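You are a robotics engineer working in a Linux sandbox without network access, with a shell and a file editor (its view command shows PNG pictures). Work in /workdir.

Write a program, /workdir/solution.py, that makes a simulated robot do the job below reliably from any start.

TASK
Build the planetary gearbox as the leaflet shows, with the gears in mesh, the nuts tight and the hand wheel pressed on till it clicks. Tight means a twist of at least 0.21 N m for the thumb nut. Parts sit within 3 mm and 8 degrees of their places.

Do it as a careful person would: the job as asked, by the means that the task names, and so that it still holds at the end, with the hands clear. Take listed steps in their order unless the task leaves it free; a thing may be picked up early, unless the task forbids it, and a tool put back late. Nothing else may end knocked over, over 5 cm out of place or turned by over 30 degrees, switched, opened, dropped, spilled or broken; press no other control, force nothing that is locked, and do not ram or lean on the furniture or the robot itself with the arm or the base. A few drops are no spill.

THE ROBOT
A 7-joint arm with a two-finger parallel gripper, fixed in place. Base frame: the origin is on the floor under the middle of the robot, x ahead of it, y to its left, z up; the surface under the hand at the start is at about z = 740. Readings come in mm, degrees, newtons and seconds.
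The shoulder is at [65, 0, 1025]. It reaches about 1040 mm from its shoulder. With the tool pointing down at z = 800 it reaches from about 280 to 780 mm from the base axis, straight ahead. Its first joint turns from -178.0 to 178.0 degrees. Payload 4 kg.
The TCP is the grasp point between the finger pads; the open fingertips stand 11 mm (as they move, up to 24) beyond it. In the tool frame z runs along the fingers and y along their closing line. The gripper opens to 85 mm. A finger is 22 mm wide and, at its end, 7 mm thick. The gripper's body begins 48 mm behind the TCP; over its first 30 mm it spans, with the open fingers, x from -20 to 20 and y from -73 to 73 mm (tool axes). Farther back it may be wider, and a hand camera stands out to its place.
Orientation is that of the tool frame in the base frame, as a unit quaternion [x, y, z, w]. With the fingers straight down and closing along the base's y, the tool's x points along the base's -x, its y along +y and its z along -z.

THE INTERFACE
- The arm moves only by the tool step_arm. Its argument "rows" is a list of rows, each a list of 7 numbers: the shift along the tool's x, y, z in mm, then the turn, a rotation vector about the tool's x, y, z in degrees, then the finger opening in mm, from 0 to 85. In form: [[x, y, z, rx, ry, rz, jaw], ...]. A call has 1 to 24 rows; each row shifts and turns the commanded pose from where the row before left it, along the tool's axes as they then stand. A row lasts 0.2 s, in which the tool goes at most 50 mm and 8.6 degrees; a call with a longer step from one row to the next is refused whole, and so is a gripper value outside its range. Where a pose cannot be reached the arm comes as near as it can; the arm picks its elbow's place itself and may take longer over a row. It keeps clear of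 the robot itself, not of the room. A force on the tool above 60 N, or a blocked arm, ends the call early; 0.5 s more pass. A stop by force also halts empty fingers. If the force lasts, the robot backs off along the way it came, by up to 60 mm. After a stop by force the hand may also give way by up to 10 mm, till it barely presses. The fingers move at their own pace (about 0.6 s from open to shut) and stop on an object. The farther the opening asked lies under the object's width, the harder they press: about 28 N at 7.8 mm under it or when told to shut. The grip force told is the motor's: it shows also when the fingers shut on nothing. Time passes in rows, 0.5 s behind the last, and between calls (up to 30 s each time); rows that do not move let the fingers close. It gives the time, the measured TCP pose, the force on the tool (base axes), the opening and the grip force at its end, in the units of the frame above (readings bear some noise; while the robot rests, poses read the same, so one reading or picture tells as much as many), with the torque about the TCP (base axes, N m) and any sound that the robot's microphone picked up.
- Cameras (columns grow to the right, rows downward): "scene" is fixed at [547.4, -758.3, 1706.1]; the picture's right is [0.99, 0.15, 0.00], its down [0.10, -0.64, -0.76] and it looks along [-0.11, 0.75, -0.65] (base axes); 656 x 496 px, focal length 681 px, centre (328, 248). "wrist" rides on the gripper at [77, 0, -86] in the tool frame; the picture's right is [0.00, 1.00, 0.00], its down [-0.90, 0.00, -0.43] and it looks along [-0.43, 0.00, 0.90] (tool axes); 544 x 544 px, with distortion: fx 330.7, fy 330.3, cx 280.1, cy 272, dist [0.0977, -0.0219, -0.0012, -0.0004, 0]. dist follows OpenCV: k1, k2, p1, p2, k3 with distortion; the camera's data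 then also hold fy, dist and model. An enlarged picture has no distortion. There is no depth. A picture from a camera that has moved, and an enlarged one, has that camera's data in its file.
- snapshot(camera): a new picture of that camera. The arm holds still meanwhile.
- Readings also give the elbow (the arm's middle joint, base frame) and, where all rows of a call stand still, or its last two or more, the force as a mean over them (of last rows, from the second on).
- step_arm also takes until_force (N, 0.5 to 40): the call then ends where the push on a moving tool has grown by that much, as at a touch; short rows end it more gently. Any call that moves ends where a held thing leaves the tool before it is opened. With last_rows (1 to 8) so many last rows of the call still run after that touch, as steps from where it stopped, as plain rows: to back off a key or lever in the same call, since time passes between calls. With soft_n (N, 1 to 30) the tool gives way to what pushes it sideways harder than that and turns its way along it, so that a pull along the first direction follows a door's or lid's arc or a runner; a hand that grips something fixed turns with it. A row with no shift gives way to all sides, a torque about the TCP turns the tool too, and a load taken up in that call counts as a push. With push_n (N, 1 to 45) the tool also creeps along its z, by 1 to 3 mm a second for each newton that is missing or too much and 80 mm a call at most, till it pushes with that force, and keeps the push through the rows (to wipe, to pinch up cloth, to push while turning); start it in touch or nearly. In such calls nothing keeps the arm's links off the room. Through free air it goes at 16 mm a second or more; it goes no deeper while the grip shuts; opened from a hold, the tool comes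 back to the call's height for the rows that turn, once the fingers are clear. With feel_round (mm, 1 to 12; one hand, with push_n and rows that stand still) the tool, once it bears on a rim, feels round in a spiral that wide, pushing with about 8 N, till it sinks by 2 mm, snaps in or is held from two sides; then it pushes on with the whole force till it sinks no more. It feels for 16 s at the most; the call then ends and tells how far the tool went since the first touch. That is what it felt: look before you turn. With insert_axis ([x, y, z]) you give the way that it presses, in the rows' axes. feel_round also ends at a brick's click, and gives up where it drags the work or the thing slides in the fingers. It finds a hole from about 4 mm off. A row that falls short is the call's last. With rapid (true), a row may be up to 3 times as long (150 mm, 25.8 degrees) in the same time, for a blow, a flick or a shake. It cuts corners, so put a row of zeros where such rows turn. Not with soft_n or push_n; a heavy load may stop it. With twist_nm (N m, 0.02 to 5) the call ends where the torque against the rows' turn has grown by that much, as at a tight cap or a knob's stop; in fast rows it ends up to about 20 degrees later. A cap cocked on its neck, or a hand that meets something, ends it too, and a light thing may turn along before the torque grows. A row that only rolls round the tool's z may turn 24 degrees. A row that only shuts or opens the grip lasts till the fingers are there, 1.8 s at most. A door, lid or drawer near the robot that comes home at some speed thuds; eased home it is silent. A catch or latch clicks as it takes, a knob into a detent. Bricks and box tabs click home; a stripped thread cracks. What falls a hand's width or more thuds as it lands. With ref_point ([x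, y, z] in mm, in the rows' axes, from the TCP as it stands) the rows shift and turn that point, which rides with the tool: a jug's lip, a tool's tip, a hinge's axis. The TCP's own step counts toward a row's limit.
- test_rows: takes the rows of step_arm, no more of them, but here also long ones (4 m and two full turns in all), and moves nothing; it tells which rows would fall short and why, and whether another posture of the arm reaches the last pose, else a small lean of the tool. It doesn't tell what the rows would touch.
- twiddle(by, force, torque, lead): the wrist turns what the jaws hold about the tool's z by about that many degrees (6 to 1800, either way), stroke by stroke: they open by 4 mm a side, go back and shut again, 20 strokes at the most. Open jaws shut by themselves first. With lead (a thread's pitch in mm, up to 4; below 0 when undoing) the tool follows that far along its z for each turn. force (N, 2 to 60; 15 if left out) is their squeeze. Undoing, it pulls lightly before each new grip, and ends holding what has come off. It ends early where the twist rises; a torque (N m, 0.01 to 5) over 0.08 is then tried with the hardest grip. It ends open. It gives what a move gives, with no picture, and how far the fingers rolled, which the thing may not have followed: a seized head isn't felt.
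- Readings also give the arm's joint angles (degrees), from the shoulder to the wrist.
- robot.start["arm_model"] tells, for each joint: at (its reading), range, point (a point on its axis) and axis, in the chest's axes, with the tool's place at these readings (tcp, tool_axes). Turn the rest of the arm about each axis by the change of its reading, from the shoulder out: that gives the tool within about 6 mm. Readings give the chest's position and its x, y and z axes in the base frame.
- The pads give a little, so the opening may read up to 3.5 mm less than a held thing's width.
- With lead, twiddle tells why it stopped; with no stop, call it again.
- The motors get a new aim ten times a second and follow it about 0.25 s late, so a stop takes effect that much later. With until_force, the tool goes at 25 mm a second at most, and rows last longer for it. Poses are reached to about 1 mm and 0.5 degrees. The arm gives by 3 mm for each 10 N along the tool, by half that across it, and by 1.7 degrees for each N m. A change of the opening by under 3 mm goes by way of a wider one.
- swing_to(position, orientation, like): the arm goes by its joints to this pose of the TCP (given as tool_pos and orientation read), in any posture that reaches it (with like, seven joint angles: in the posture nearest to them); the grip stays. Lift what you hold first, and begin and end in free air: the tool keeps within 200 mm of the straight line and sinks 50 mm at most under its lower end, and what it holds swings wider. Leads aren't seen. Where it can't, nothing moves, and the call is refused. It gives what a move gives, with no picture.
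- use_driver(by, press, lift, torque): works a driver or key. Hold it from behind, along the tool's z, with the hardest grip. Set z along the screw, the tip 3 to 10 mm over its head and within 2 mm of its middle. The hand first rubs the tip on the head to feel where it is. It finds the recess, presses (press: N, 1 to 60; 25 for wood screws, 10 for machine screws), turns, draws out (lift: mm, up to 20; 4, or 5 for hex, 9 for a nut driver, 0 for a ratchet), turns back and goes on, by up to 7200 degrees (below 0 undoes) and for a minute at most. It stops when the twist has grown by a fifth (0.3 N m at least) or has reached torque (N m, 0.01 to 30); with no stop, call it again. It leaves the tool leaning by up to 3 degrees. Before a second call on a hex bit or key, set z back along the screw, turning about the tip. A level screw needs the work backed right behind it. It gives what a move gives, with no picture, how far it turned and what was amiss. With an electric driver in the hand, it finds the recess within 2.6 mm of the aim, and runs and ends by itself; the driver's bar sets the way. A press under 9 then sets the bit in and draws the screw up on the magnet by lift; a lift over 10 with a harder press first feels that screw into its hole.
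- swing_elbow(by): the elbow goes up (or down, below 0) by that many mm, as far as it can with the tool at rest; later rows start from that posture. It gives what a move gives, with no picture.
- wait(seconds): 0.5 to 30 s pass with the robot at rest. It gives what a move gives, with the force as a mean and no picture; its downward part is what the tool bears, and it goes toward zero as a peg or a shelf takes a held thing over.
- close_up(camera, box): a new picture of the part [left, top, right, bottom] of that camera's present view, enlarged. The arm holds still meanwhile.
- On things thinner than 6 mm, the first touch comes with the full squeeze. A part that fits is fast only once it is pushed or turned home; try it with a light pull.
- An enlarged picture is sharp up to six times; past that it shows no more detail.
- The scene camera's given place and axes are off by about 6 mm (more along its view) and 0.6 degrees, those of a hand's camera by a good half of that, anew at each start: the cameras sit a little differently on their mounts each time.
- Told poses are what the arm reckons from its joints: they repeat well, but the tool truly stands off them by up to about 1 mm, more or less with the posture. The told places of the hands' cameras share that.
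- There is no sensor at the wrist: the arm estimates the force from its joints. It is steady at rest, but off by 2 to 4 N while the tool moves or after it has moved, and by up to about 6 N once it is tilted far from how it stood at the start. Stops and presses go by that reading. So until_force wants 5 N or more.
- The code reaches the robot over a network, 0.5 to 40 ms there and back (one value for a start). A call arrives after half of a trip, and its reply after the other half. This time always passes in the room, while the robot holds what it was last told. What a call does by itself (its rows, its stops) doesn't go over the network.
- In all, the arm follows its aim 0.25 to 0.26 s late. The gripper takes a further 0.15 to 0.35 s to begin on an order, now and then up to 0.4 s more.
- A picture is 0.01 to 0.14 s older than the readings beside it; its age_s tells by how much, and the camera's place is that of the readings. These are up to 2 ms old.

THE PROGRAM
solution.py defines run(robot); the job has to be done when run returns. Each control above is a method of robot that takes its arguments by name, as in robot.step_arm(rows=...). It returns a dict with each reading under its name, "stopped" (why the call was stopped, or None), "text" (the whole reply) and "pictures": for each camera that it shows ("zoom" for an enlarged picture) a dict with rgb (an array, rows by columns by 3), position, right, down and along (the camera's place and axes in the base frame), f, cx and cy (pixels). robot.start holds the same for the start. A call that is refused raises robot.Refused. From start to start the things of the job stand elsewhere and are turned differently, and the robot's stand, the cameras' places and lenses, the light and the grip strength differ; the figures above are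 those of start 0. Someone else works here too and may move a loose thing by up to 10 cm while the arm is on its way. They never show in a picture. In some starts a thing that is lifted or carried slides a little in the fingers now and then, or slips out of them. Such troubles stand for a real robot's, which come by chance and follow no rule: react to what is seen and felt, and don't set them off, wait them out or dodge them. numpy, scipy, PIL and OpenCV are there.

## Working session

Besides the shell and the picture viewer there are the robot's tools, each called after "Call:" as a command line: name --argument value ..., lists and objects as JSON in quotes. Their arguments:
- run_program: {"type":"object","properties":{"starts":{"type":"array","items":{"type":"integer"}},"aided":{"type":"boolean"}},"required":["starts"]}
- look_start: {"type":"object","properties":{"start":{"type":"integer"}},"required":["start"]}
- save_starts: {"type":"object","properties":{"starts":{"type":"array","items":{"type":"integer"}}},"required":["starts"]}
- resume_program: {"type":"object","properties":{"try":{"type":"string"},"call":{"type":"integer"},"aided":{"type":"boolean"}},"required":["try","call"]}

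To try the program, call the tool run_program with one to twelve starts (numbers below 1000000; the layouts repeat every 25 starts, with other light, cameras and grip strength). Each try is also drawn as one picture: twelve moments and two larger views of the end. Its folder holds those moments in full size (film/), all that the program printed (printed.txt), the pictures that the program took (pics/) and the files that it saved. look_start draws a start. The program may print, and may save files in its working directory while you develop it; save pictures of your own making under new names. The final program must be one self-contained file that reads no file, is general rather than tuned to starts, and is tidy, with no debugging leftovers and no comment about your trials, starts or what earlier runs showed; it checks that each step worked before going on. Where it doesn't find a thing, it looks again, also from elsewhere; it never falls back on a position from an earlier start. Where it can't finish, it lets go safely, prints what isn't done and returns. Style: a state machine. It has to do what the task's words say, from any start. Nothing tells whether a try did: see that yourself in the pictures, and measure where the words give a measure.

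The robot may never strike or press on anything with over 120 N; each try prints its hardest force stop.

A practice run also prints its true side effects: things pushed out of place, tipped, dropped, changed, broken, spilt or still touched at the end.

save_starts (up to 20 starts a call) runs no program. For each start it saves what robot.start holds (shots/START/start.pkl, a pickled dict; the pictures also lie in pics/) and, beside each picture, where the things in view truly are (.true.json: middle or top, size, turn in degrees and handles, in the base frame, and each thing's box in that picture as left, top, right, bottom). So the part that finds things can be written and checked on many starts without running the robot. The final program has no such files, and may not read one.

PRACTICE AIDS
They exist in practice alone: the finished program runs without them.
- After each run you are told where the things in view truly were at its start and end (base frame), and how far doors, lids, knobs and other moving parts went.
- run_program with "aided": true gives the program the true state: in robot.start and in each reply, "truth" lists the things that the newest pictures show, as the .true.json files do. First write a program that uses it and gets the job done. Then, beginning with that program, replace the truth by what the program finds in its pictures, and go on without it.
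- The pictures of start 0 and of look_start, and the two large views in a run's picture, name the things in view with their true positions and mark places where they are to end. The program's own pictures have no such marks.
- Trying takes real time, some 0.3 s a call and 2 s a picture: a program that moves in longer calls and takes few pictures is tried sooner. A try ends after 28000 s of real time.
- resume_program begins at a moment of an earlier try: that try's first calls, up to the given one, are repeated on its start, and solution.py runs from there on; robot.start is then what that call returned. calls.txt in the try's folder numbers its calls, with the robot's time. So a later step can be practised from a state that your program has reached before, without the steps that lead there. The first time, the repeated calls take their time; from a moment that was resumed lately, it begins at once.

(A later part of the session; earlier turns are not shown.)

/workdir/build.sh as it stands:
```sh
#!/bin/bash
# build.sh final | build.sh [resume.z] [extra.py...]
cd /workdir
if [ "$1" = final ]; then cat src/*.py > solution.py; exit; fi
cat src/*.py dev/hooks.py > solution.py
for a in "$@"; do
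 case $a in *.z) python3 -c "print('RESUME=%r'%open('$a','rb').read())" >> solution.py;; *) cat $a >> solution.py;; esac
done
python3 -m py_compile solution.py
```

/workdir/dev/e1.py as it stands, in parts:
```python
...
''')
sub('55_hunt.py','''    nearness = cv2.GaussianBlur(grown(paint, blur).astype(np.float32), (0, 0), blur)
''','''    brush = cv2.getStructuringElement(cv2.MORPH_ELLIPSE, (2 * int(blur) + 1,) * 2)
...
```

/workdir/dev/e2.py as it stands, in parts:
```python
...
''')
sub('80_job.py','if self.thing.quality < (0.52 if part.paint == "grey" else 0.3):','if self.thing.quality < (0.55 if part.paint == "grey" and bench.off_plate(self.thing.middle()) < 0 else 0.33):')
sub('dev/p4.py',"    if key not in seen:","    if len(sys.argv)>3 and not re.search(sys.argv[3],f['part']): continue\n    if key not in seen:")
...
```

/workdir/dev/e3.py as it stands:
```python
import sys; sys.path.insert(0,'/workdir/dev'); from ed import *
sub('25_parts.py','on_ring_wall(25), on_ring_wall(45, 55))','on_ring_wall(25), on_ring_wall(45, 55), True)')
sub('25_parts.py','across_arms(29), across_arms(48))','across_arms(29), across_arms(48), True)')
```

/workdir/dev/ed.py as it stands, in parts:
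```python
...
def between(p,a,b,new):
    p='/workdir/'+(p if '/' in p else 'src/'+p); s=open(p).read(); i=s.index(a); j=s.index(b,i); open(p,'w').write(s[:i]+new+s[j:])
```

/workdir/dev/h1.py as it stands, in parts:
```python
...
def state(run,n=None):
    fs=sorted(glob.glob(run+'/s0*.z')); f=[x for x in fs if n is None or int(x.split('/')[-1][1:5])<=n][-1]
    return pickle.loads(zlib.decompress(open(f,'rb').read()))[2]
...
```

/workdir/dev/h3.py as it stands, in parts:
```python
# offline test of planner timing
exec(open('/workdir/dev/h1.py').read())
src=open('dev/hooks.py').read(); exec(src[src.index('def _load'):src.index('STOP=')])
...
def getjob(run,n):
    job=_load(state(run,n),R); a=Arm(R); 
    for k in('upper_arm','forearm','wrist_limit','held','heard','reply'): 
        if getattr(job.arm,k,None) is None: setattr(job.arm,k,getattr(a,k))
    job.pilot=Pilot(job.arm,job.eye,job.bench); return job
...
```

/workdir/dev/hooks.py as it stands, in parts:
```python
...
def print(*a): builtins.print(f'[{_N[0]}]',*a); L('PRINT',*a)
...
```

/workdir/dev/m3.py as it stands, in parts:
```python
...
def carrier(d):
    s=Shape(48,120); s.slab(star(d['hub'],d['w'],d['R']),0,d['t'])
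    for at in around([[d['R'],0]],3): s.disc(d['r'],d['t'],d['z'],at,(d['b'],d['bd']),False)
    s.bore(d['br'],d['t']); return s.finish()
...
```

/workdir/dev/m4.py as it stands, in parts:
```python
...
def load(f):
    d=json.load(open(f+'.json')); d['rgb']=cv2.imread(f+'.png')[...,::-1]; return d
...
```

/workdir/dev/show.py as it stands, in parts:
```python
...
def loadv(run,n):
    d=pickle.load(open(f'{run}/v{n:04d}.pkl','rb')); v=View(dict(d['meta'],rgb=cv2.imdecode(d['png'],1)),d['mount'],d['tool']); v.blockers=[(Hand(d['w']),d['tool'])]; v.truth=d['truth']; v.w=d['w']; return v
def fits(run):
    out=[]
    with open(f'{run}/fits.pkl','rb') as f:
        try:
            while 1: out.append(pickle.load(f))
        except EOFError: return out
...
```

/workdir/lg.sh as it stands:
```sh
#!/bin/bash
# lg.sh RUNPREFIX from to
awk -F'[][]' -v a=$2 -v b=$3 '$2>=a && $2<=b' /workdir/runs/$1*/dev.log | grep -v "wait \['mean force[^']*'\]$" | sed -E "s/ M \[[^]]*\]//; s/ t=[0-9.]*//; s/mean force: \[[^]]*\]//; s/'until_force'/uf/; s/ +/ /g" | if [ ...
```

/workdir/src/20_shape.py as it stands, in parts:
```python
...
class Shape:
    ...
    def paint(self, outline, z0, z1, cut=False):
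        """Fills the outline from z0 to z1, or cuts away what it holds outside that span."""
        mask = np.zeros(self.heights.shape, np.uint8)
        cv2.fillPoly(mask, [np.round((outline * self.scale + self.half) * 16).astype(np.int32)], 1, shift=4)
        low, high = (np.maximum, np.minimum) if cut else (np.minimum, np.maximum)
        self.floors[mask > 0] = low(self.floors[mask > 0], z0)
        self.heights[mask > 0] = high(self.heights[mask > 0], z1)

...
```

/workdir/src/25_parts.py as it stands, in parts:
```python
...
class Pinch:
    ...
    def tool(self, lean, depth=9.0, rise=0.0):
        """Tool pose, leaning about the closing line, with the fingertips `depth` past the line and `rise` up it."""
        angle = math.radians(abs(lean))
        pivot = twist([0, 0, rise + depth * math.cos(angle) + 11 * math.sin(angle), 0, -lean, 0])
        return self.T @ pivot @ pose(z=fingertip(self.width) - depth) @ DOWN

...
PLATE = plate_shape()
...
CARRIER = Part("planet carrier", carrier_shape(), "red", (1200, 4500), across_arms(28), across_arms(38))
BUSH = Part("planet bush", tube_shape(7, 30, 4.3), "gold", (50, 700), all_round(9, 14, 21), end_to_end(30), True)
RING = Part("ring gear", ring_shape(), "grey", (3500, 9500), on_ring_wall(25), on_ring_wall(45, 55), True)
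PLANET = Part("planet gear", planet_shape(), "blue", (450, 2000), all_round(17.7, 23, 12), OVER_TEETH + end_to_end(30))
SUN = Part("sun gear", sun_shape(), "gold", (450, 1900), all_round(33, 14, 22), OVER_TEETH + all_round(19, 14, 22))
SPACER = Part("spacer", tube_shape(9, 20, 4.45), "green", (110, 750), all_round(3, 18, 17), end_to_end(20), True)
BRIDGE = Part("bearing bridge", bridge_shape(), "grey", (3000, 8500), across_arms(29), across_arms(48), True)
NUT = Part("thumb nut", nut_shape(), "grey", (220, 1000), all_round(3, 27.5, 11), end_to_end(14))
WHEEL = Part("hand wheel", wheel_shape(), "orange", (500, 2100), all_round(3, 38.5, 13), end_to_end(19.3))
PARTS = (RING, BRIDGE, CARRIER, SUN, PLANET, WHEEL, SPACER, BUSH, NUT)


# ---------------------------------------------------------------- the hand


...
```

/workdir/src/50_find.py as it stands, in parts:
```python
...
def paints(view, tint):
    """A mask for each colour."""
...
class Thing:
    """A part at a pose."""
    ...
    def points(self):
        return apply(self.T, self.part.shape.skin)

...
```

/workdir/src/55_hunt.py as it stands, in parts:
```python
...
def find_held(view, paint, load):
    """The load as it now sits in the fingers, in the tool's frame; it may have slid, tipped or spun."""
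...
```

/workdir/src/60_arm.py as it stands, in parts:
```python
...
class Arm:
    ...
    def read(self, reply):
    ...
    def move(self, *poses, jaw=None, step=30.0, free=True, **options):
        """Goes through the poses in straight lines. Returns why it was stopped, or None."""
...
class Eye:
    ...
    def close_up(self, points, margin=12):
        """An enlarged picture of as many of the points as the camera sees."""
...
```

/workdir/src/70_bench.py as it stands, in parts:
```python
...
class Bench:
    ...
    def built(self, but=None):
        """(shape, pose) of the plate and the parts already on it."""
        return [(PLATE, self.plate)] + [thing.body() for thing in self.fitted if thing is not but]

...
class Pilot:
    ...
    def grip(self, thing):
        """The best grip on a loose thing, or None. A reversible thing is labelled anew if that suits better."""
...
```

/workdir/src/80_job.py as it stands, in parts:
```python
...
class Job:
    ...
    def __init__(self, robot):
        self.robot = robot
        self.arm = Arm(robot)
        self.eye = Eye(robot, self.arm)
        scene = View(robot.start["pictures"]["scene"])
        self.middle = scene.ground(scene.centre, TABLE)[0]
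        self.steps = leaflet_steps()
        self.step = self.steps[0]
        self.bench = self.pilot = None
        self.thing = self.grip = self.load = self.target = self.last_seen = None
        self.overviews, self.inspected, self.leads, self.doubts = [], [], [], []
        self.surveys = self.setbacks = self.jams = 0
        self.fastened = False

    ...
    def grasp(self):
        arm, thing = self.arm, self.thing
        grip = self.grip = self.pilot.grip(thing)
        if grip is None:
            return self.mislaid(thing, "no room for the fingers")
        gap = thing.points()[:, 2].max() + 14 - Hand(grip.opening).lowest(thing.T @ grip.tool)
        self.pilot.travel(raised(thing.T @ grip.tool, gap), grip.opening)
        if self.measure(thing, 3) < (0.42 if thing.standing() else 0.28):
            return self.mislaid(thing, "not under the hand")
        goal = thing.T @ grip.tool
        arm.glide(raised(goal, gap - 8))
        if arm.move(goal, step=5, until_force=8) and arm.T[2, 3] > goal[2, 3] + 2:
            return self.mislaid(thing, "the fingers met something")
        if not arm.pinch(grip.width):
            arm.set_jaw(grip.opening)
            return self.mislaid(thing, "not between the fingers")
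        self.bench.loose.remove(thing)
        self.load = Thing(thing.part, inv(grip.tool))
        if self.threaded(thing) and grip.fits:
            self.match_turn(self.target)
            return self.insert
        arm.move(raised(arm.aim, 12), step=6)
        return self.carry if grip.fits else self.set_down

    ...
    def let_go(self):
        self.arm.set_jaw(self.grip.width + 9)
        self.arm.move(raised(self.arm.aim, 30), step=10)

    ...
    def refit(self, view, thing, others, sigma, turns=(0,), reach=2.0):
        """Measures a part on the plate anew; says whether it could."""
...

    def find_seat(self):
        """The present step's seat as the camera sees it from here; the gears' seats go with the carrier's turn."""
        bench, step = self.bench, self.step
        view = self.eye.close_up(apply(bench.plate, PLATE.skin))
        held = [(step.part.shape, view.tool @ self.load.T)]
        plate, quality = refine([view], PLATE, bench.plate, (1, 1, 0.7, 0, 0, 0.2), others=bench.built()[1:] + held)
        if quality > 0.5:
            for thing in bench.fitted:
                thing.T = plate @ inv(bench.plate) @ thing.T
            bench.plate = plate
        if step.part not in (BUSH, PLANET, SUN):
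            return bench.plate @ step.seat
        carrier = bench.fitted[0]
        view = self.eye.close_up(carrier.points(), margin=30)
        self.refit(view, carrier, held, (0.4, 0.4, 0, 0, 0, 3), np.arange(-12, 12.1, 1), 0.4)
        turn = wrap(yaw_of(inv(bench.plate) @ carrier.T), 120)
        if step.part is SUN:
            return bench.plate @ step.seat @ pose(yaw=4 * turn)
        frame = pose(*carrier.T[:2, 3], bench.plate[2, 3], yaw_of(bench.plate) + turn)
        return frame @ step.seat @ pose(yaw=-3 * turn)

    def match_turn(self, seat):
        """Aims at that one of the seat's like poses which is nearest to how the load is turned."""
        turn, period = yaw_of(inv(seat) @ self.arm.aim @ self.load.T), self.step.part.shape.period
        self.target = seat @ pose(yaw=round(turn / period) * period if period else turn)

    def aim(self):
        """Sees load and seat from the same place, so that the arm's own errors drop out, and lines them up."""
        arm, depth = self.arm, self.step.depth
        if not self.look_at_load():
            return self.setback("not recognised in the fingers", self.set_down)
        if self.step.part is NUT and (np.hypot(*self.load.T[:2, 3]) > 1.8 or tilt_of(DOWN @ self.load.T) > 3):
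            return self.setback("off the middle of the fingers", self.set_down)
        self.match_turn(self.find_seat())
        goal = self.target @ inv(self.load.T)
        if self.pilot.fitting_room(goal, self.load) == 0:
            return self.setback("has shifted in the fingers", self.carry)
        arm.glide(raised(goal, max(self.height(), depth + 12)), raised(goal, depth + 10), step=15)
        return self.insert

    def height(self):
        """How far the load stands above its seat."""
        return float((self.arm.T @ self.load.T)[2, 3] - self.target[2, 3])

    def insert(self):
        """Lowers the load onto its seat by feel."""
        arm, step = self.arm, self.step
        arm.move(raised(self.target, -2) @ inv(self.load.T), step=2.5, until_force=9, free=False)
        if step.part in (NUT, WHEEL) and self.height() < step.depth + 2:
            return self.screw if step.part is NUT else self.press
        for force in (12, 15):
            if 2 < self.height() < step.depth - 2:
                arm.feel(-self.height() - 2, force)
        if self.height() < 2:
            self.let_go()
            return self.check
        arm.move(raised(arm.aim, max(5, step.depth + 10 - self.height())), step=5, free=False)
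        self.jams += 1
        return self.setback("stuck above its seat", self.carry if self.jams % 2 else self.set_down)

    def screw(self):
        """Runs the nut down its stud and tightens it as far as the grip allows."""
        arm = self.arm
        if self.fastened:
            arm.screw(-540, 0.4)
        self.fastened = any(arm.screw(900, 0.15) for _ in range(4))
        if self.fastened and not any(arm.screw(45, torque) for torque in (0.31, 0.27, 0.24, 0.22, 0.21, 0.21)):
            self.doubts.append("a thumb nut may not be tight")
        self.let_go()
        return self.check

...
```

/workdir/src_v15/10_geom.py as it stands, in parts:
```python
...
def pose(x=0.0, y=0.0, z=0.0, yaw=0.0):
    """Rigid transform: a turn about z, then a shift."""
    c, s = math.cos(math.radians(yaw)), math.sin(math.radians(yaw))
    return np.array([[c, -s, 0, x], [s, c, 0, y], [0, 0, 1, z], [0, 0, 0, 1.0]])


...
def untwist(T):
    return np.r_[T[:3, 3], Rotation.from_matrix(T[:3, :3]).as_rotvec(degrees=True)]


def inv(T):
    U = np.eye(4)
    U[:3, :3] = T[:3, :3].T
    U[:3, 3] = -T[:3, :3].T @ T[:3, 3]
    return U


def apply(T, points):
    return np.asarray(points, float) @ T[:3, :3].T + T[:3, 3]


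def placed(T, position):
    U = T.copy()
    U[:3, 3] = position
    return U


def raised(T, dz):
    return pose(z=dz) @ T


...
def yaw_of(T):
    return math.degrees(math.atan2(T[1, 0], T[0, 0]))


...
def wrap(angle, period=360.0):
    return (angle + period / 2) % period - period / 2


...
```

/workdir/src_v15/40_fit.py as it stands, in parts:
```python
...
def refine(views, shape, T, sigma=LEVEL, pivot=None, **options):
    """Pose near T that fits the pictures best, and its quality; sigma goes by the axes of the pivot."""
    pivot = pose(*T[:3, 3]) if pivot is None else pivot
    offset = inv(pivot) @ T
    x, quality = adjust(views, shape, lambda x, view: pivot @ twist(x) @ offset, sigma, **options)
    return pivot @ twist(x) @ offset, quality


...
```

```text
truly, at the start (base frame, mm): planet carrier middle [99.0, 575.0, 759.0], turned 33.0 degrees; ring gear middle [268.0, 657.0, 748.0], turned -54.0 degrees; sun gear middle [14.0, 759.0, 773.0], turned 53.0 degrees; bearing bridge middle [575.0, 291.0, 744.0], turned -69.0 degrees; planet gear middle [210.0, 372.0, 755.0], turned -49.0 degrees; planet bush middle [458.0, 140.0, 755.0], turned 94.0 degrees; spacer middle [720.0, 195.0, 750.0], turned 102.0 degrees; planet gear middle [177.0, 482.0, 755.0], turned -3.0 degrees; planet bush middle [492.0, 553.0, 755.0], turned 129.0 degrees; spacer middle [297.0, 262.0, 750.0], turned 168.0 degrees; planet gear middle [-42.0, 620.0, 755.0], turned 85.0 degrees; planet bush middle [291.0, 350.0, 755.0], turned -128.0 degrees; spacer middle [333.0, 302.0, 750.0], turned -107.0 degrees; thumb nut middle [432.0, 192.0, 747.0], turned 122.0 degrees; thumb nut middle [632.0, 108.0, 747.0], turned 153.0 degrees; thumb nut middle [558.0, 129.0, 747.0],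 turned -8.0 degrees
truly, at the end (base frame, mm): planet carrier middle [373.0, 455.0, 771.0], turned 75.0 degrees; ring gear middle [375.0, 446.0, 848.0], turned -45.0 degrees; sun gear middle [14.0, 759.0, 773.0], turned 53.0 degrees; bearing bridge middle [575.0, 291.0, 744.0], turned -69.0 degrees; planet gear middle [210.0, 372.0, 755.0], turned -49.0 degrees; planet bush middle [391.0, 419.0, 776.0], turned 154.0 degrees; spacer middle [720.0, 195.0, 750.0], turned 102.0 degrees; planet gear middle [177.0, 482.0, 755.0], turned -3.0 degrees; planet bush middle [407.0, 478.0, 776.0], turned 103.0 degrees; spacer middle [297.0, 262.0, 750.0], turned 168.0 degrees; planet gear middle [-42.0, 620.0, 755.0], turned 85.0 degrees; planet bush middle [347.0, 462.0, 776.0], turned -173.0 degrees; spacer middle [333.0, 302.0, 750.0], turned -107.0 degrees; thumb nut middle [432.0, 192.0, 747.0], turned 122.0 degrees; thumb nut middle [632.0, 108.0, 747.0], turned 153.0 degrees; thumb nut middle [558.0, 129.0, 747.0], turned -8.0 degrees
Traceback (most recent call last):
  File "solution.py", line 1954, in run
    prev=state; state=job.advance(state) if hasattr(job,'advance') else state()
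                      ~~~~~~~~~~~^^^^^^^
  File "solution.py", line 1456, in advance
    return state()
  File "solution.py", line 1749, in aim
    if not self.look_at_load():
           ~~~~~~~~~~~~~~~~~^^
  File "solution.py", line 1658, in look_at_load
    load = find_held(view, paints(view, self.bench.tint)[self.load.part.paint], self.load)
  File "solution.py", line 1973, in find_held
    th=_fh(view,paint,load); L('   held',load.part.name,f'q={th.quality:.2f}',th.T[:3,3]-load.T[:3,3],untwist(th.T@inv(load.T))[3:])
  File "solution.py", line 955, in find_held
    for guess in hunt([view], [paint], shape, guesses, [], (0.9, 0.5, 0.3)):
                 ~~~~^^^^^^^^^^^^^^^^^^^^^^^^^^^^^^^^^^^^^^^^^^^^^^^^^^^^^^
  File "solution.py", line 893, in hunt
    layers = [clues(view, novel, paint, blur * view.pixels_per_mm(middle))
              ~~~~~^^^^^^^^^^^^^^^^^^^^^^^^^^^^^^^^^^^^^^^^^^^^^^^^^^^^^^^
  File "solution.py", line 862, in clues
    nearness = cv2.GaussianBlur(cv2.dilate(paint, brush), (0, 0), blur)
                                ~~~~~~~~~~^^^^^^^^^^^^^^
cv2.error: OpenCV(4.12.0) :-1: error: (-5:Bad argument) in function 'dilate'
> Overload resolution failed:
>  - src data type = bool is not supported
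>  - Expected Ptr<cv::UMat> for argument 'src'

start 107: the program crashed; ended at 237 s after 140 calls; force stops 0; side effects: gb bush is still touched; picture: runs/016_start107/film.png
truly, at the start (base frame, mm): planet carrier middle [285.0, 221.0, 759.0], turned 46.0 degrees; ring gear middle [121.0, 431.0, 748.0], turned -162.0 degrees; sun gear middle [249.0, 600.0, 773.0], turned 73.0 degrees; bearing bridge middle [668.0, 223.0, 744.0], turned 151.0 degrees; planet gear middle [232.0, 336.0, 755.0], turned 93.0 degrees; planet bush middle [452.0, 116.0, 755.0], turned 97.0 degrees; spacer middle [570.0, 298.0, 750.0], turned 93.0 degrees; planet gear middle [63.0, 672.0, 755.0], turned -51.0 degrees; planet bush middle [555.0, 26.0, 755.0], turned 121.0 degrees; spacer middle [626.0, -29.0, 750.0], turned -160.0 degrees; planet gear middle [242.0, 813.0, 755.0], turned -111.0 degrees; planet bush middle [426.0, 78.0, 755.0], turned 109.0 degrees; spacer middle [467.0, 33.0, 750.0], turned 124.0 degrees; thumb nut middle [757.0, 3.0, 747.0], turned -93.0 degrees; thumb nut middle [733.0, 78.0, 747.0], turned -60.0 degrees; thumb nut middle [571.0, 113.0, 747.0], turned -150.0 degrees
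truly, at the end (base frame, mm): planet carrier middle [424.0, 353.0, 771.0], turned -45.0 degrees; ring gear middle [121.0, 431.0, 748.0], turned -162.0 degrees; sun gear middle [249.0, 600.0, 773.0], turned 73.0 degrees; bearing bridge middle [668.0, 223.0, 744.0], turned 151.0 degrees; planet gear middle [232.0, 336.0, 755.0], turned 93.0 degrees; planet bush middle [427.0, 312.0, 776.0], turned 159.0 degrees; spacer middle [570.0, 298.0, 750.0], turned 93.0 degrees; planet gear middle [63.0, 672.0, 755.0], turned -51.0 degrees; planet bush middle [443.0, 371.0, 823.0], turned 160.0 degrees; spacer middle [626.0, -29.0, 750.0], turned -160.0 degrees; planet gear middle [242.0, 813.0, 755.0], turned -111.0 degrees; planet bush middle [383.0, 356.0, 776.0], turned 120.0 degrees; spacer middle [467.0, 33.0, 750.0], turned 124.0 degrees; thumb nut middle [757.0, 3.0, 747.0], turned -93.0 degrees; thumb nut middle [733.0, 78.0, 747.0], turned -60.0 degrees; thumb nut middle [571.0, 113.0, 747.0], turned -150.0 degrees
Traceback (most recent call last):
  File "solution.py", line 1954, in run
    prev=state; state=job.advance(state) if hasattr(job,'advance') else state()
                      ~~~~~~~~~~~^^^^^^^
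  File "solution.py", line 1456, in advance
    return state()
  File "solution.py", line 1749, in aim
    if not self.look_at_load():
           ~~~~~~~~~~~~~~~~~^^
  File "solution.py", line 1658, in look_at_load
    load = find_held(view, paints(view, self.bench.tint)[self.load.part.paint], self.load)
  File "solution.py", line 1973, in find_held
    th=_fh(view,paint,load); L('   held',load.part.name,f'q={th.quality:.2f}',th.T[:3,3]-load.T[:3,3],untwist(th.T@inv(load.T))[3:])
  File "solution.py", line 955, in find_held
    for guess in hunt([view], [paint], shape, guesses, [], (0.9, 0.5, 0.3)):
                 ~~~~^^^^^^^^^^^^^^^^^^^^^^^^^^^^^^^^^^^^^^^^^^^^^^^^^^^^^^
  File "solution.py", line 893, in hunt
    layers = [clues(view, novel, paint, blur * view.pixels_per_mm(middle))
              ~~~~~^^^^^^^^^^^^^^^^^^^^^^^^^^^^^^^^^^^^^^^^^^^^^^^^^^^^^^^
  File "solution.py", line 862, in clues
    nearness = cv2.GaussianBlur(cv2.dilate(paint, brush), (0, 0), blur)
                                ~~~~~~~~~~^^^^^^^^^^^^^^
cv2.error: OpenCV(4.12.0) :-1: error: (-5:Bad argument) in function 'dilate'
> Overload resolution failed:
>  - src data type = bool is not supported
>  - Expected Ptr<cv::UMat> for argument 'src'

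start 108: the program crashed; ended at 133 s after 66 calls; force stops 0; side effects: gb carrier is still touched; picture: runs/016_start108/film.png
truly, at the start (base frame, mm): planet carrier middle [118.0, 443.0, 759.0], turned 83.0 degrees; ring gear middle [244.0, 651.0, 748.0], turned -135.0 degrees; sun gear middle [310.0, 527.0, 773.0], turned -9.0 degrees; bearing bridge middle [836.0, 256.0, 744.0], turned -70.0 degrees; planet gear middle [400.0, 258.0, 755.0], turned -22.0 degrees; planet bush middle [547.0, 344.0, 755.0], turned 130.0 degrees; spacer middle [421.0, 165.0, 750.0], turned -139.0 degrees; planet gear middle [127.0, 720.0, 755.0], turned 58.0 degrees; planet bush middle [689.0, 282.0, 755.0], turned 148.0 degrees; spacer middle [298.0, 309.0, 750.0], turned 33.0 degrees; planet gear middle [-7.0, 658.0, 755.0], turned 35.0 degrees; planet bush middle [530.0, 43.0, 755.0], turned -116.0 degrees; spacer middle [722.0, 182.0, 750.0], turned -177.0 degrees; thumb nut middle [768.0, 46.0, 747.0], turned 89.0 degrees; thumb nut middle [591.0, 22.0, 747.0], turned -47.0 degrees; thumb nut middle [502.0, 140.0, 747.0], turned -27.0 degrees
truly, at the end (base frame, mm): planet carrier middle [409.0, 421.0, 811.0], turned 75.0 degrees; ring gear middle [244.0, 651.0, 748.0], turned -135.0 degrees; sun gear middle [310.0, 527.0, 773.0], turned -9.0 degrees; bearing bridge middle [836.0, 256.0, 744.0], turned -70.0 degrees; planet gear middle [400.0, 258.0, 755.0], turned -22.0 degrees; planet bush middle [547.0, 344.0, 755.0], turned 130.0 degrees; spacer middle [421.0, 165.0, 750.0], turned -139.0 degrees; planet gear middle [127.0, 720.0, 755.0], turned 58.0 degrees; planet bush middle [689.0, 282.0, 755.0], turned 148.0 degrees; spacer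 middle [298.0, 309.0, 750.0], turned 33.0 degrees; planet bush middle [530.0, 43.0, 755.0], turned -116.0 degrees; spacer middle [722.0, 182.0, 750.0], turned -177.0 degrees; thumb nut middle [768.0, 46.0, 747.0], turned 89.0 degrees; thumb nut middle [591.0, 22.0, 747.0], turned -47.0 degrees; thumb nut middle [502.0, 140.0, 747.0], turned -27.0 degrees; hand wheel middle [581.0, 114.0, 749.0], turned 72.0 degrees
Traceback (most recent call last):
  File "solution.py", line 1954, in run
    prev=state; state=job.advance(state) if hasattr(job,'advance') else state()
                      ~~~~~~~~~~~^^^^^^^
  File "solution.py", line 1456, in advance
    return state()
  File "solution.py", line 1749, in aim
    if not self.look_at_load():
           ~~~~~~~~~~~~~~~~~^^
  File "solution.py", line 1658, in look_at_load
    load = find_held(view, paints(view, self.bench.tint)[self.load.part.paint], self.load)
  File "solution.py", line 1973, in find_held
    th=_fh(view,paint,load); L('   held',load.part.name,f'q={th.quality:.2f}',th.T[:3,3]-load.T[:3,3],untwist(th.T@inv(load.T))[3:])
  File "solution.py", line 955, in find_held
    for guess in hunt([view], [paint], shape, guesses, [], (0.9, 0.5, 0.3)):
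                 ~~~~^^^^^^^^^^^^^^^^^^^^^^^^^^^^^^^^^^^^^^^^^^^^^^^^^^^^^^
  File "solution.py", line 893, in hunt
    layers = [clues(view, novel, paint, blur * view.pixels_per_mm(middle))
              ~~~~~^^^^^^^^^^^^^^^^^^^^^^^^^^^^^^^^^^^^^^^^^^^^^^^^^^^^^^^
  File "solution.py", line 862, in clues
    nearness = cv2.GaussianBlur(cv2.dilate(paint, brush), (0, 0), blur)
                                ~~~~~~~~~~^^^^^^^^^^^^^^
cv2.error: OpenCV(4.12.0) :-1: error: (-5:Bad argument) in function 'dilate'
> Overload resolution failed:
>  - src data type = bool is not supported
>  - Expected Ptr<cv::UMat> for argument 'src'

start 109: the program crashed; ended at 293 s after 180 calls; force stops 0; side effects: gb ring is still touched; picture: runs/016_start109/film.png
truly, at the start (base frame, mm): planet carrier middle [152.0, 492.0, 759.0], turned 51.0 degrees; ring gear middle [281.0, 600.0, 748.0], turned -23.0 degrees; sun gear middle [222.0, 778.0, 773.0], turned -90.0 degrees; bearing bridge middle [570.0, 264.0, 744.0], turned -125.0 degrees; planet gear middle [49.0, 508.0, 755.0], turned 34.0 degrees; planet bush middle [503.0, 101.0, 755.0], turned 79.0 degrees; spacer middle [591.0, 70.0, 750.0], turned 101.0 degrees; planet gear middle [136.0, 699.0, 755.0], turned -11.0 degrees; planet bush middle [521.0, 525.0, 755.0], turned 47.0 degrees; spacer middle [235.0, 348.0, 750.0], turned -138.0 degrees; planet gear middle [49.0, 610.0, 755.0], turned 79.0 degrees; planet bush middle [368.0, 246.0, 755.0], turned -145.0 degrees; spacer middle [644.0, 99.0, 750.0], turned 23.0 degrees; thumb nut middle [469.0, 192.0, 747.0], turned 87.0 degrees; thumb nut middle [709.0, 135.0, 747.0], turned 118.0 degrees; thumb nut middle [806.0, 188.0, 747.0],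 turned -140.0 degrees
truly, at the end (base frame, mm): planet carrier middle [408.0, 419.0, 771.0], turned 76.0 degrees; ring gear middle [411.0, 411.0, 848.0], turned -45.0 degrees; sun gear middle [222.0, 778.0, 773.0], turned -90.0 degrees; bearing bridge middle [570.0, 264.0, 744.0], turned -125.0 degrees; planet gear middle [49.0, 508.0, 755.0], turned 34.0 degrees; planet bush middle [427.0, 382.0, 776.0], turned 158.0 degrees; spacer middle [591.0, 70.0, 750.0], turned 101.0 degrees; planet bush middle [442.0, 443.0, 776.0], turned 52.0 degrees; spacer middle [235.0, 348.0, 750.0], turned -138.0 degrees; planet bush middle [382.0, 426.0, 776.0], turned -163.0 degrees; spacer middle [644.0, 99.0, 750.0], turned 23.0 degrees; thumb nut middle [469.0, 192.0, 747.0], turned 87.0 degrees; thumb nut middle [709.0, 135.0, 747.0], turned 118.0 degrees; thumb nut middle [806.0, 188.0, 747.0], turned -140.0 degrees; hand wheel middle [551.0, 24.0, 749.0], turned 0.0 degrees; leaflet middle [688.0, 592.0, 873.0], turned -51.0 degrees
[161] ring gear: slipped from the fingers
Traceback (most recent call last):
  File "solution.py", line 1954, in run
    prev=state; state=job.advance(state) if hasattr(job,'advance') else state()
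                      ~~~~~~~~~~~^^^^^^^
  File "solution.py", line 1456, in advance
    return state()
  File "solution.py", line 1749, in aim
    if not self.look_at_load():
           ~~~~~~~~~~~~~~~~~^^
  File "solution.py", line 1658, in look_at_load
    load = find_held(view, paints(view, self.bench.tint)[self.load.part.paint], self.load)
  File "solution.py", line 1973, in find_held
    th=_fh(view,paint,load); L('   held',load.part.name,f'q={th.quality:.2f}',th.T[:3,3]-load.T[:3,3],untwist(th.T@inv(load.T))[3:])
  File "solution.py", line 955, in find_held
    for guess in hunt([view], [paint], shape, guesses, [], (0.9, 0.5, 0.3)):
                 ~~~~^^^^^^^^^^^^^^^^^^^^^^^^^^^^^^^^^^^^^^^^^^^^^^^^^^^^^^
  File "solution.py", line 893, in hunt
    layers = [clues(view, novel, paint, blur * view.pixels_per_mm(middle))
              ~~~~~^^^^^^^^^^^^^^^^^^^^^^^^^^^^^^^^^^^^^^^^^^^^^^^^^^^^^^^
  File "solution.py", line 862, in clues
    nearness = cv2.GaussianBlur(cv2.dilate(paint, brush), (0, 0), blur)
                                ~~~~~~~~~~^^^^^^^^^^^^^^
cv2.error: OpenCV(4.12.0) :-1: error: (-5:Bad argument) in function 'dilate'
> Overload resolution failed:
>  - src data type = bool is not supported
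>  - Expected Ptr<cv::UMat> for argument 'src'

start 110: the program crashed; ended at 123 s after 65 calls; force stops 0; side effects: gb carrier is still touched; picture: runs/016_start110/film.png
truly, at the start (base frame, mm): planet carrier middle [315.0, 419.0, 759.0], turned -30.0 degrees; ring gear middle [446.0, 601.0, 748.0], turned -81.0 degrees; sun gear middle [193.0, 639.0, 773.0], turned -177.0 degrees; bearing bridge middle [730.0, 222.0, 744.0], turned 50.0 degrees; planet gear middle [228.0, 359.0, 755.0], turned 5.0 degrees; planet bush middle [389.0, 213.0, 755.0], turned 109.0 degrees; spacer middle [659.0, 70.0, 750.0], turned 111.0 degrees; planet gear middle [252.0, 503.0, 755.0], turned 110.0 degrees; planet bush middle [888.0, 323.0, 755.0], turned -9.0 degrees; spacer middle [578.0, 67.0, 750.0], turned -132.0 degrees; planet gear middle [416.0, 788.0, 755.0], turned 114.0 degrees; planet bush middle [565.0, 180.0, 755.0], turned -42.0 degrees; spacer middle [797.0, 108.0, 750.0], turned -53.0 degrees; thumb nut middle [636.0, 121.0, 747.0], turned -137.0 degrees; thumb nut middle [766.0, 50.0, 747.0], turned -45.0 degrees; thumb nut middle [511.0, 146.0, 747.0], turned -42.0 degrees
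truly, at the end (base frame, mm): planet carrier middle [530.0, 388.0, 812.0], turned -45.0 degrees; ring gear middle [446.0, 601.0, 748.0], turned -81.0 degrees; sun gear middle [193.0, 639.0, 773.0], turned -177.0 degrees; bearing bridge middle [730.0, 222.0, 744.0], turned 50.0 degrees; planet gear middle [228.0, 359.0, 755.0], turned 5.0 degrees; planet bush middle [389.0, 213.0, 755.0], turned 109.0 degrees; spacer middle [659.0, 70.0, 750.0], turned 111.0 degrees; planet gear middle [252.0, 503.0, 755.0], turned 110.0 degrees; planet bush middle [888.0, 323.0, 755.0], turned -9.0 degrees; spacer middle [578.0, 67.0, 750.0], turned -132.0 degrees; planet gear middle [416.0, 788.0, 755.0], turned 114.0 degrees; planet bush middle [565.0, 180.0, 755.0], turned -42.0 degrees; spacer middle [797.0, 108.0, 750.0], turned -53.0 degrees; thumb nut middle [636.0, 121.0, 747.0], turned -137.0 degrees; thumb nut middle [766.0, 50.0, 747.0], turned -45.0 degrees; thumb nut middle [511.0, 146.0, 747.0], turned -42.0 degrees
Traceback (most recent call last):
  File "solution.py", line 1954, in run
    prev=state; state=job.advance(state) if hasattr(job,'advance') else state()
                      ~~~~~~~~~~~^^^^^^^
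  File "solution.py", line 1456, in advance
    return state()
  File "solution.py", line 1749, in aim
    if not self.look_at_load():
           ~~~~~~~~~~~~~~~~~^^
  File "solution.py", line 1658, in look_at_load
    load = find_held(view, paints(view, self.bench.tint)[self.load.part.paint], self.load)
  File "solution.py", line 1973, in find_held
    th=_fh(view,paint,load); L('   held',load.part.name,f'q={th.quality:.2f}',th.T[:3,3]-load.T[:3,3],untwist(th.T@inv(load.T))[3:])
  File "solution.py", line 955, in find_held
    for guess in hunt([view], [paint], shape, guesses, [], (0.9, 0.5, 0.3)):
                 ~~~~^^^^^^^^^^^^^^^^^^^^^^^^^^^^^^^^^^^^^^^^^^^^^^^^^^^^^^
  File "solution.py", line 893, in hunt
    layers = [clues(view, novel, paint, blur * view.pixels_per_mm(middle))
              ~~~~~^^^^^^^^^^^^^^^^^^^^^^^^^^^^^^^^^^^^^^^^^^^^^^^^^^^^^^^
  File "solution.py", line 862, in clues
    nearness = cv2.GaussianBlur(cv2.dilate(paint, brush), (0, 0), blur)
                                ~~~~~~~~~~^^^^^^^^^^^^^^
cv2.error: OpenCV(4.12.0) :-1: error: (-5:Bad argument) in function 'dilate'
> Overload resolution failed:
>  - src data type = bool is not supported
>  - Expected Ptr<cv::UMat> for argument 'src'

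start 111: the program crashed; ended at 327 s after 198 calls; force stops 0; side effects: gb planet is still touched; picture: runs/016_start111/film.png
truly, at the start (base frame, mm): planet carrier middle [188.0, 496.0, 759.0], turned 67.0 degrees; ring gear middle [320.0, 584.0, 748.0], turned 53.0 degrees; sun gear middle [206.0, 692.0, 773.0], turned -62.0 degrees; bearing bridge middle [621.0, 183.0, 744.0], turned -4.0 degrees; planet gear middle [177.0, 337.0, 755.0], turned 101.0 degrees; planet bush middle [660.0, 327.0, 755.0], turned 162.0 degrees; spacer middle [419.0, 129.0, 750.0], turned -107.0 degrees; planet gear middle [63.0, 585.0, 755.0], turned 170.0 degrees; planet bush middle [479.0, 134.0, 755.0], turned -118.0 degrees; spacer middle [559.0, 9.0, 750.0], turned -97.0 degrees; planet gear middle [122.0, 624.0, 755.0], turned -137.0 degrees; planet bush middle [309.0, 278.0, 755.0], turned 178.0 degrees; spacer middle [276.0, 396.0, 750.0], turned -100.0 degrees; thumb nut middle [777.0, 10.0, 747.0], turned 0.0 degrees; thumb nut middle [847.0, 222.0, 747.0], turned -115.0 degrees; thumb nut middle [524.0, 46.0, 747.0], turned -152.0 degrees
truly, at the end (base frame, mm): planet carrier middle [459.0, 389.0, 771.0], turned -43.0 degrees; ring gear middle [462.0, 379.0, 770.0], turned 75.0 degrees; sun gear middle [206.0, 692.0, 773.0], turned -62.0 degrees; bearing bridge middle [621.0, 183.0, 744.0], turned -4.0 degrees; planet gear middle [462.0, 347.0, 825.0], turned 135.0 degrees; planet bush middle [477.0, 408.0, 776.0], turned 178.0 degrees; spacer middle [419.0, 129.0, 750.0], turned -107.0 degrees; planet gear middle [63.0, 585.0, 755.0], turned 170.0 degrees; planet bush middle [463.0, 348.0, 776.0], turned -57.0 degrees; spacer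 middle [559.0, 9.0, 750.0], turned -97.0 degrees; planet gear middle [122.0, 624.0, 755.0], turned -137.0 degrees; planet bush middle [418.0, 391.0, 776.0], turned 141.0 degrees; spacer middle [276.0, 396.0, 750.0], turned -100.0 degrees; thumb nut middle [777.0, 10.0, 747.0], turned 0.0 degrees; thumb nut middle [847.0, 222.0, 747.0], turned -115.0 degrees; thumb nut middle [524.0, 46.0, 747.0], turned -152.0 degrees
[180] planet gear: not under the hand
Traceback (most recent call last):
  File "solution.py", line 1954, in run
    prev=state; state=job.advance(state) if hasattr(job,'advance') else state()
                      ~~~~~~~~~~~^^^^^^^
  File "solution.py", line 1456, in advance
    return state()
  File "solution.py", line 1749, in aim
    if not self.look_at_load():
           ~~~~~~~~~~~~~~~~~^^
  File "solution.py", line 1658, in look_at_load
    load = find_held(view, paints(view, self.bench.tint)[self.load.part.paint], self.load)
  File "solution.py", line 1973, in find_held
    th=_fh(view,paint,load); L('   held',load.part.name,f'q={th.quality:.2f}',th.T[:3,3]-load.T[:3,3],untwist(th.T@inv(load.T))[3:])
  File "solution.py", line 955, in find_held
    for guess in hunt([view], [paint], shape, guesses, [], (0.9, 0.5, 0.3)):
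                 ~~~~^^^^^^^^^^^^^^^^^^^^^^^^^^^^^^^^^^^^^^^^^^^^^^^^^^^^^^
  File "solution.py", line 893, in hunt
    layers = [clues(view, novel, paint, blur * view.pixels_per_mm(middle))
              ~~~~~^^^^^^^^^^^^^^^^^^^^^^^^^^^^^^^^^^^^^^^^^^^^^^^^^^^^^^^
  File "solution.py", line 862, in clues
    nearness = cv2.GaussianBlur(cv2.dilate(paint, brush), (0, 0), blur)
                                ~~~~~~~~~~^^^^^^^^^^^^^^
cv2.error: OpenCV(4.12.0) :-1: error: (-5:Bad argument) in function 'dilate'
> Overload resolution failed:
>  - src data type = bool is not supported
>  - Expected Ptr<cv::UMat> for argument 'src'
```

```bash
cd /workdir && python3 - <<'E'
import sys; sys.path.insert(0,'/workdir/dev'); from ed import *
sub('55_hunt.py','cv2.dilate(paint, brush)','cv2.dilate(paint.astype(np.float32), brush)')
E
cat > dev/p7.py <<'E'
exec(open('/workdir/dev/h3.py').read())
for run in sorted(glob.glob('runs/016*')):
    n=int(sorted(glob.glob(run+'/v0*.pkl'))[-1][-8:-4]); job=getjob(run,n); v=loadv(run,n)
    th=find_held(v,paints(v,job.bench.tint)[job.load.part.paint],job.load); print(run[-3:],job.load.part.name,round(th.quality,2),th.T[:3,3]-job.load.T[:3,3],untwist(th.T@inv(job.load.T))[3:])
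E
python3 dev/p7.py; grep -h mount runs/016*/dev.log | awk '{print gsub(/\(\x27/,"")}' | tr '\n' ' '; ./lg.sh 016_start111 60 198 | grep -E "carrier q|seated|offset|load|TOUCH" | cut -c1-150
```

```text
100 planet carrier 0.93 [0.33 0.26 1.43] [ 0.07 -3.82 -0.02]
101 planet carrier 0.94 [-0.4  -0.41 -1.1 ] [-0.02 -0.25  0.1 ]
102 ring gear 0.8 [ 0.22 -0.16 -1.23] [-0.18  0.09  0.06]
103 planet carrier 0.9 [-0.21 -0.22 -1.26] [-0.01 -0.13 -0.27]
104 planet carrier 0.95 [ 0.28  0.09 -0.98] [ 0.2  -0.1  -0.01]
105 ring gear 0.92 [ 0.8   0.46 -0.54] [-0.04  0.04  0.23]
106 ring gear 0.8 [-0.38  0.09 -1.49] [ 0.01 -0.1   0.15]
107 planet bush 0.81 [-0.3   0.56 -0.39] [-0.22  0.05 -0.06]
108 planet carrier 0.94 [ 0.93  0.23 -0.7 ] [ 0.06 -0.13 -0.11]
109 ring gear 0.86 [ 0.63  0.16 -1.11] [-0.15 -0.13 -0.27]
110 planet carrier 0.94 [ 0.57 -0.05 -0.94] [ 0.01 -0.06  0.05]
111 planet gear 0.93 [ 0.1  -0.51 -1.07] [ 0.42 -0.03 -0.15]
17 18 17 18 17 17 17 17 17 17 18 18 [61] fit measure planet carrier q=0.86 [195.73 493.45 740. ] yaw 36.74 tilt 0.00 d [ 0.1 -0.16 0. 0. 0. 0.04]
[68] held planet carrier q=0.94 [-0.59 -0.33 -0.53] [-0.07 -0.16 0.07]
[70] load [27.41 -0.33 25.22 -0.07 -0.17 -0. ] target [ 0. 0. 0. -0. -0. -120.]
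[71] offset [-0.38 0.4 0.28] aim [-0.36 0.39 2.25]
[77] fit refit planet carrier q=0.84 [452.06 382.75 752.67] yaw -74.95 tilt 0.00 d [0.18 0.1 0.27 0. 0. 0.01]
[77] seated [ -0. 0.35 0.27 -0. -0. -119.99]
[93] fit refit planet carrier q=0.91 [452.11 382.64 752.43] yaw -74.92 tilt 0.00 d [ 0.03 -0.11 0. 0. 0. 0.07]
[94] load [ 0.34 -0.43 33.38 0.18 0.07 0. ] target [ 0.39 -0.04 0. 0. 0. 150.2 ]
[95] offset [-0.24 -0.08 -0.05] aim [-0.29 -0.01 1.96]
[101] seated [ -0.06 -0.11 0.73 0. 0. 150.45]
[117] fit refit planet carrier q=0.96 [452.01 382.65 752.63] yaw -74.63 tilt 0.00 d [0.08 0.01 0. 0. 0. 0.3 ]
[118] load [ 0.17 -0.37 32.75 -0.09 0.14 0. ] target [ -0.15 0.54 0. 0. 0. -19.97]
[119] offset [-0.42 0.2 -0.92] aim [-0.33 0.25 1.09]
[125] seated [ 0.54 0.61 0.82 0. 0. -19.98]
[141] fit refit planet carrier q=0.89 [452.43 382.85 752.66] yaw -74.17 tilt 0.00 d [-0.19 -0.12 0. 0. 0. 0.48]
[142] load [ 0.39 -0.34 32.91 -0.12 0.21 0. ] target [ -0.28 0.52 0. 0. 0. 139.88]
[143] offset [-0.2 -0.62 -0.41] aim [-0.04 -0.6 1.59]
[149] seated [ -0.85 1.5 0.55 0. 0. 139.81]
[165] load [-0.48 57.85 25.45 0.26 -0.12 0. ] target [0. 0. 0. 0. 0. 0.]
[167] mv5 {uf: 9} [398.2, 362.5, 787.4] F [0.1, -1.6, -1.9] w 15.2 30.8 stopped in row 5: TOUCH
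[167] offset [ 0.33 -0.15 0.82] aim [ 0.57 -0.1 -0. ]
[173] seated [-0.09 -0.21 0.77 0. 0. 0.01]
```

```bash
cd /workdir && cat > dev/e4.py <<'E'
import sys; sys.path.insert(0,'/workdir/dev'); from ed import *
between('80_job.py','    def find_seat(self):','    def match_turn','''    def find_seat(self):
        """The present step's seat as the camera sees it from here, and as it would be with the carrier turned true."""
        bench, step = self.bench, self.step
        view = self.eye.close_up(apply(bench.plate, PLATE.skin))
        held = [(step.part.shape, view.tool @ self.load.T)]
        plate, quality = refine([view], PLATE, bench.plate, (1, 1, 0.7, 0, 0, 0.2), others=bench.built()[1:] + held)
        if quality > 0.5:
            for thing in bench.fitted:
                thing.T = plate @ inv(bench.plate) @ thing.T
            bench.plate = plate
        if step.part not in GEARING:
            return [bench.plate @ step.seat] * 2
        carrier, (orbit, spin) = bench.fitted[0], GEARING[step.part]
        view = self.eye.close_up(carrier.points(), margin=30)
        self.refit(view, carrier, held, (0.4, 0.4, 0, 0, 0, 3), np.arange(-60, 60), 0.4)
        hub = placed(bench.plate, [*(carrier.T if orbit else bench.plate)[:2, 3], bench.plate[2, 3]])
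        turns = wrap(yaw_of(inv(bench.plate) @ carrier.T), 120), 0
        return [hub @ pose(yaw=orbit * turn) @ step.seat @ pose(yaw=spin * turn) for turn in turns]

''')
sub('80_job.py','''        self.match_turn(self.find_seat())
''','''        seat, true_seat = self.find_seat()
        self.match_turn(seat)
        self.trim = true_seat @ inv(seat)
''')
sub('80_job.py','''        self.load = Thing(thing.part, inv(grip.tool))
''','''        self.load, self.trim = Thing(thing.part, inv(grip.tool)), np.eye(4)
''')
sub('80_job.py','self.thing = self.grip = self.load = self.target = self.last_seen = None','self.thing = self.grip = self.load = self.target = self.trim = self.last_seen = None')
sub('80_job.py','''        if self.height() < 2:
            self.let_go()
            return self.check
''','''        if self.height() < 2:
            return self.release
''')
sub('80_job.py','''    def screw(self):''','''    def release(self):
        """Lets go of the seated part, after leading the carrier back with it if that has crept round."""
        arm, true_target = self.arm, self.trim @ self.target
        if np.abs(untwist(inv(self.target) @ true_target) / np.repeat([0.6, 4], 3)).max() > 1:
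            arm.move(raised(self.trim @ arm.aim, 2), step=1, until_force=8, free=False)
            self.target = true_target
        self.let_go()
        return self.check

    def screw(self):''')
sub('25_parts.py','''PARTS = (RING, BRIDGE, CARRIER, SUN, PLANET, WHEEL, SPACER, BUSH, NUT)
''','''PARTS = (RING, BRIDGE, CARRIER, SUN, PLANET, WHEEL, SPACER, BUSH, NUT)

# For each turn of the carrier: how often a part goes round the hub, and how often it spins besides.
GEARING = {BUSH: (1, -1), PLANET: (1, -3), SUN: (0, 4)}
''')
E
python3 dev/e4.py; cat > dev/p8.py <<'E'
exec(open('/workdir/dev/h3.py').read())
for run in sorted(glob.glob('runs/015*'))[:6]:
  out=[]
  for n,fn,name,T,U,q in fits(run):
    if fn=='refit' and name=='planet carrier':
        job=getjob(run,n)
        if not job.bench.fitted: continue
        v=loadv(run,n); c=job.bench.fitted[0]; t0=time.time()
        ok=job.refit(v,c,[(job.load.part.shape,v.tool@job.load.T)],(0.4,0.4,0,0,0,3),np.arange(-60,60),0.4)
        out.append(f'{job.step.part.name[:8]} q{q:.2f} {wrap(yaw_of(inv(job.bench.plate)@U),120):.1f} d{wrap(yaw_of(inv(U)@c.T),120):.1f}')
  print(run[-2:],' | '.join(out),f'{time.time()-t0:.1f}s',flush=True)
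E
python3 dev/p8.py
```

```text
50 planet c q0.82 0.0 d-0.0 | planet b q0.88 0.0 d0.0 | planet b q0.91 0.4 d-0.0 | planet b q0.89 0.0 d-0.0 | planet g q0.82 0.4 d0.0 | planet g q0.81 0.5 d-0.0 | planet g q0.63 1.0 d0.0 | sun gear q0.77 1.1 d-0.0 2.1s
54 planet c q0.84 -0.2 d-0.0 | planet b q0.89 -0.2 d0.0 | planet b q0.87 0.5 d0.0 | planet b q0.89 -0.9 d0.0 | planet b q0.84 -1.5 d-0.0 | planet b q0.92 -1.7 d-0.0 | planet g q0.80 0.6 d-0.0 | planet g q0.76 0.7 d-0.0 1.8s
55 planet c q0.83 -0.2 d0.0 | planet b q0.88 -0.2 d0.0 | planet b q0.92 -0.7 d0.0 | planet b q0.81 -1.1 d-0.0 | planet g q0.74 -0.3 d-0.0 | planet g q0.81 -0.4 d-0.0 | planet g q0.68 -0.1 d-0.0 | sun gear q0.73 -0.0 d0.0 2.1s
56 planet c q0.80 0.1 d0.0 | planet b q0.84 -1.1 d-0.0 | planet b q0.78 -1.0 d-0.0 | planet b q0.79 -0.6 d0.0 | planet g q0.71 -0.5 d-0.0 | planet g q0.67 -0.3 d-0.0 2.3s
57 planet c q0.79 -0.2 d-0.0 | planet b q0.79 -0.3 d0.0 | planet g q0.72 0.1 d-0.0 | planet g q0.64 0.0 d0.0 1.8s
58 planet c q0.83 -0.1 d0.0 | planet b q0.85 -0.1 d-0.0 | planet b q0.93 0.4 d0.0 | planet b q0.88 1.1 d0.0 | planet g q0.85 0.8 d0.0 | planet g q0.80 0.8 d-0.0 | planet g q0.81 0.8 d0.0 | sun gear q0.78 0.8 d0.0 2.8s
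```

```bash
cd /workdir && cat > dev/e5.py <<'E'
import sys; sys.path.insert(0,'/workdir/dev'); from ed import *
sub('80_job.py','''"""The present step's seat as the camera sees it from here, and as it would be with the carrier turned true."""''','''"""The present step's seat as the camera sees it from here, then its way back if the carrier has crept round."""''')
between('80_job.py','            return [bench.plate @ step.seat] * 2','    def match_turn','''            return [bench.plate @ step.seat]
        carrier, (orbit, spin) = bench.fitted[0], GEARING[step.part]
        view = self.eye.close_up(carrier.points(), margin=30)
        self.refit(view, carrier, held, (0.4, 0.4, 0, 0, 0, 3), np.arange(-60, 60), 0.4)
        hub = placed(bench.plate, [*(carrier.T if orbit else bench.plate)[:2, 3], bench.plate[2, 3]])
        creep = wrap(yaw_of(inv(bench.plate) @ carrier.T), 120)
        turns = np.linspace(creep, 0, math.ceil((abs(creep) + 4) / 5))
        return [hub @ pose(yaw=orbit * turn) @ step.seat @ pose(yaw=spin * turn) for turn in turns]

''')
sub('80_job.py','''        seat, true_seat = self.find_seat()
        self.match_turn(seat)
        self.trim = true_seat @ inv(seat)
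''','''        seat, *way_back = self.find_seat()
        self.match_turn(seat)
        self.trims = [T @ inv(seat) for T in way_back]
''')
sub('80_job.py','self.load, self.trim = Thing(thing.part, inv(grip.tool)), np.eye(4)','self.load, self.trims = Thing(thing.part, inv(grip.tool)), []')
sub('80_job.py','self.target = self.trim = self.last_seen','self.target = self.last_seen')
sub('80_job.py','self.overviews, self.inspected, self.leads, self.doubts = [], [], [], []','self.overviews, self.inspected, self.leads, self.trims, self.doubts = [], [], [], [], []')
between('80_job.py','        arm, true_target = self.arm, self.trim @ self.target','        self.let_go()','''        if self.trims:
            self.arm.move(*(raised(trim @ self.arm.aim, 2) for trim in self.trims), step=1, until_force=8, free=False)
            self.target = self.trims[-1] @ self.target
''')
E
python3 dev/e5.py; ./build.sh; python3 -m pyflakes solution.py 2>&1 | head; python3 -c "
import numpy as np,math
for c in (0,0.9,1.1,6.5): print(np.linspace(c,0,math.ceil((abs(c)+4)/5)))"; ls runs/016_start111/*.z | tail -3;  ./build.sh $(ls runs/016_start111/*aim.z | tail -1) <(echo "") ; cat >> solution.py <<'E'
STOP=lambda job,state: state.__name__=='accept'
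E
```

```text
python3.13: No module named pyflakes
[0.]
[0.9]
[1.1 0. ]
[6.5  3.25 0.  ]
runs/016_start111/s0188_grasp.z
runs/016_start111/s0195_carry.z
runs/016_start111/s0196_aim.z
```

```bash
cd /workdir && python3 - <<'E'
import sys; sys.path.insert(0,'/workdir/dev'); from ed import *
sub('80_job.py','''            self.target = self.trims[-1] @ self.target
''','''            carrier = self.bench.fitted[0]
            self.target, carrier.T = self.trims[-1] @ self.target, placed(self.bench.plate, carrier.T[:3, 3])
''')
E
./build.sh runs/016_start111/s0196_aim.z; cat >> solution.py <<'E'
STOP=lambda job,state: state.__name__=='accept' and job.step.part is SUN
E
```

```text
(no output)
```

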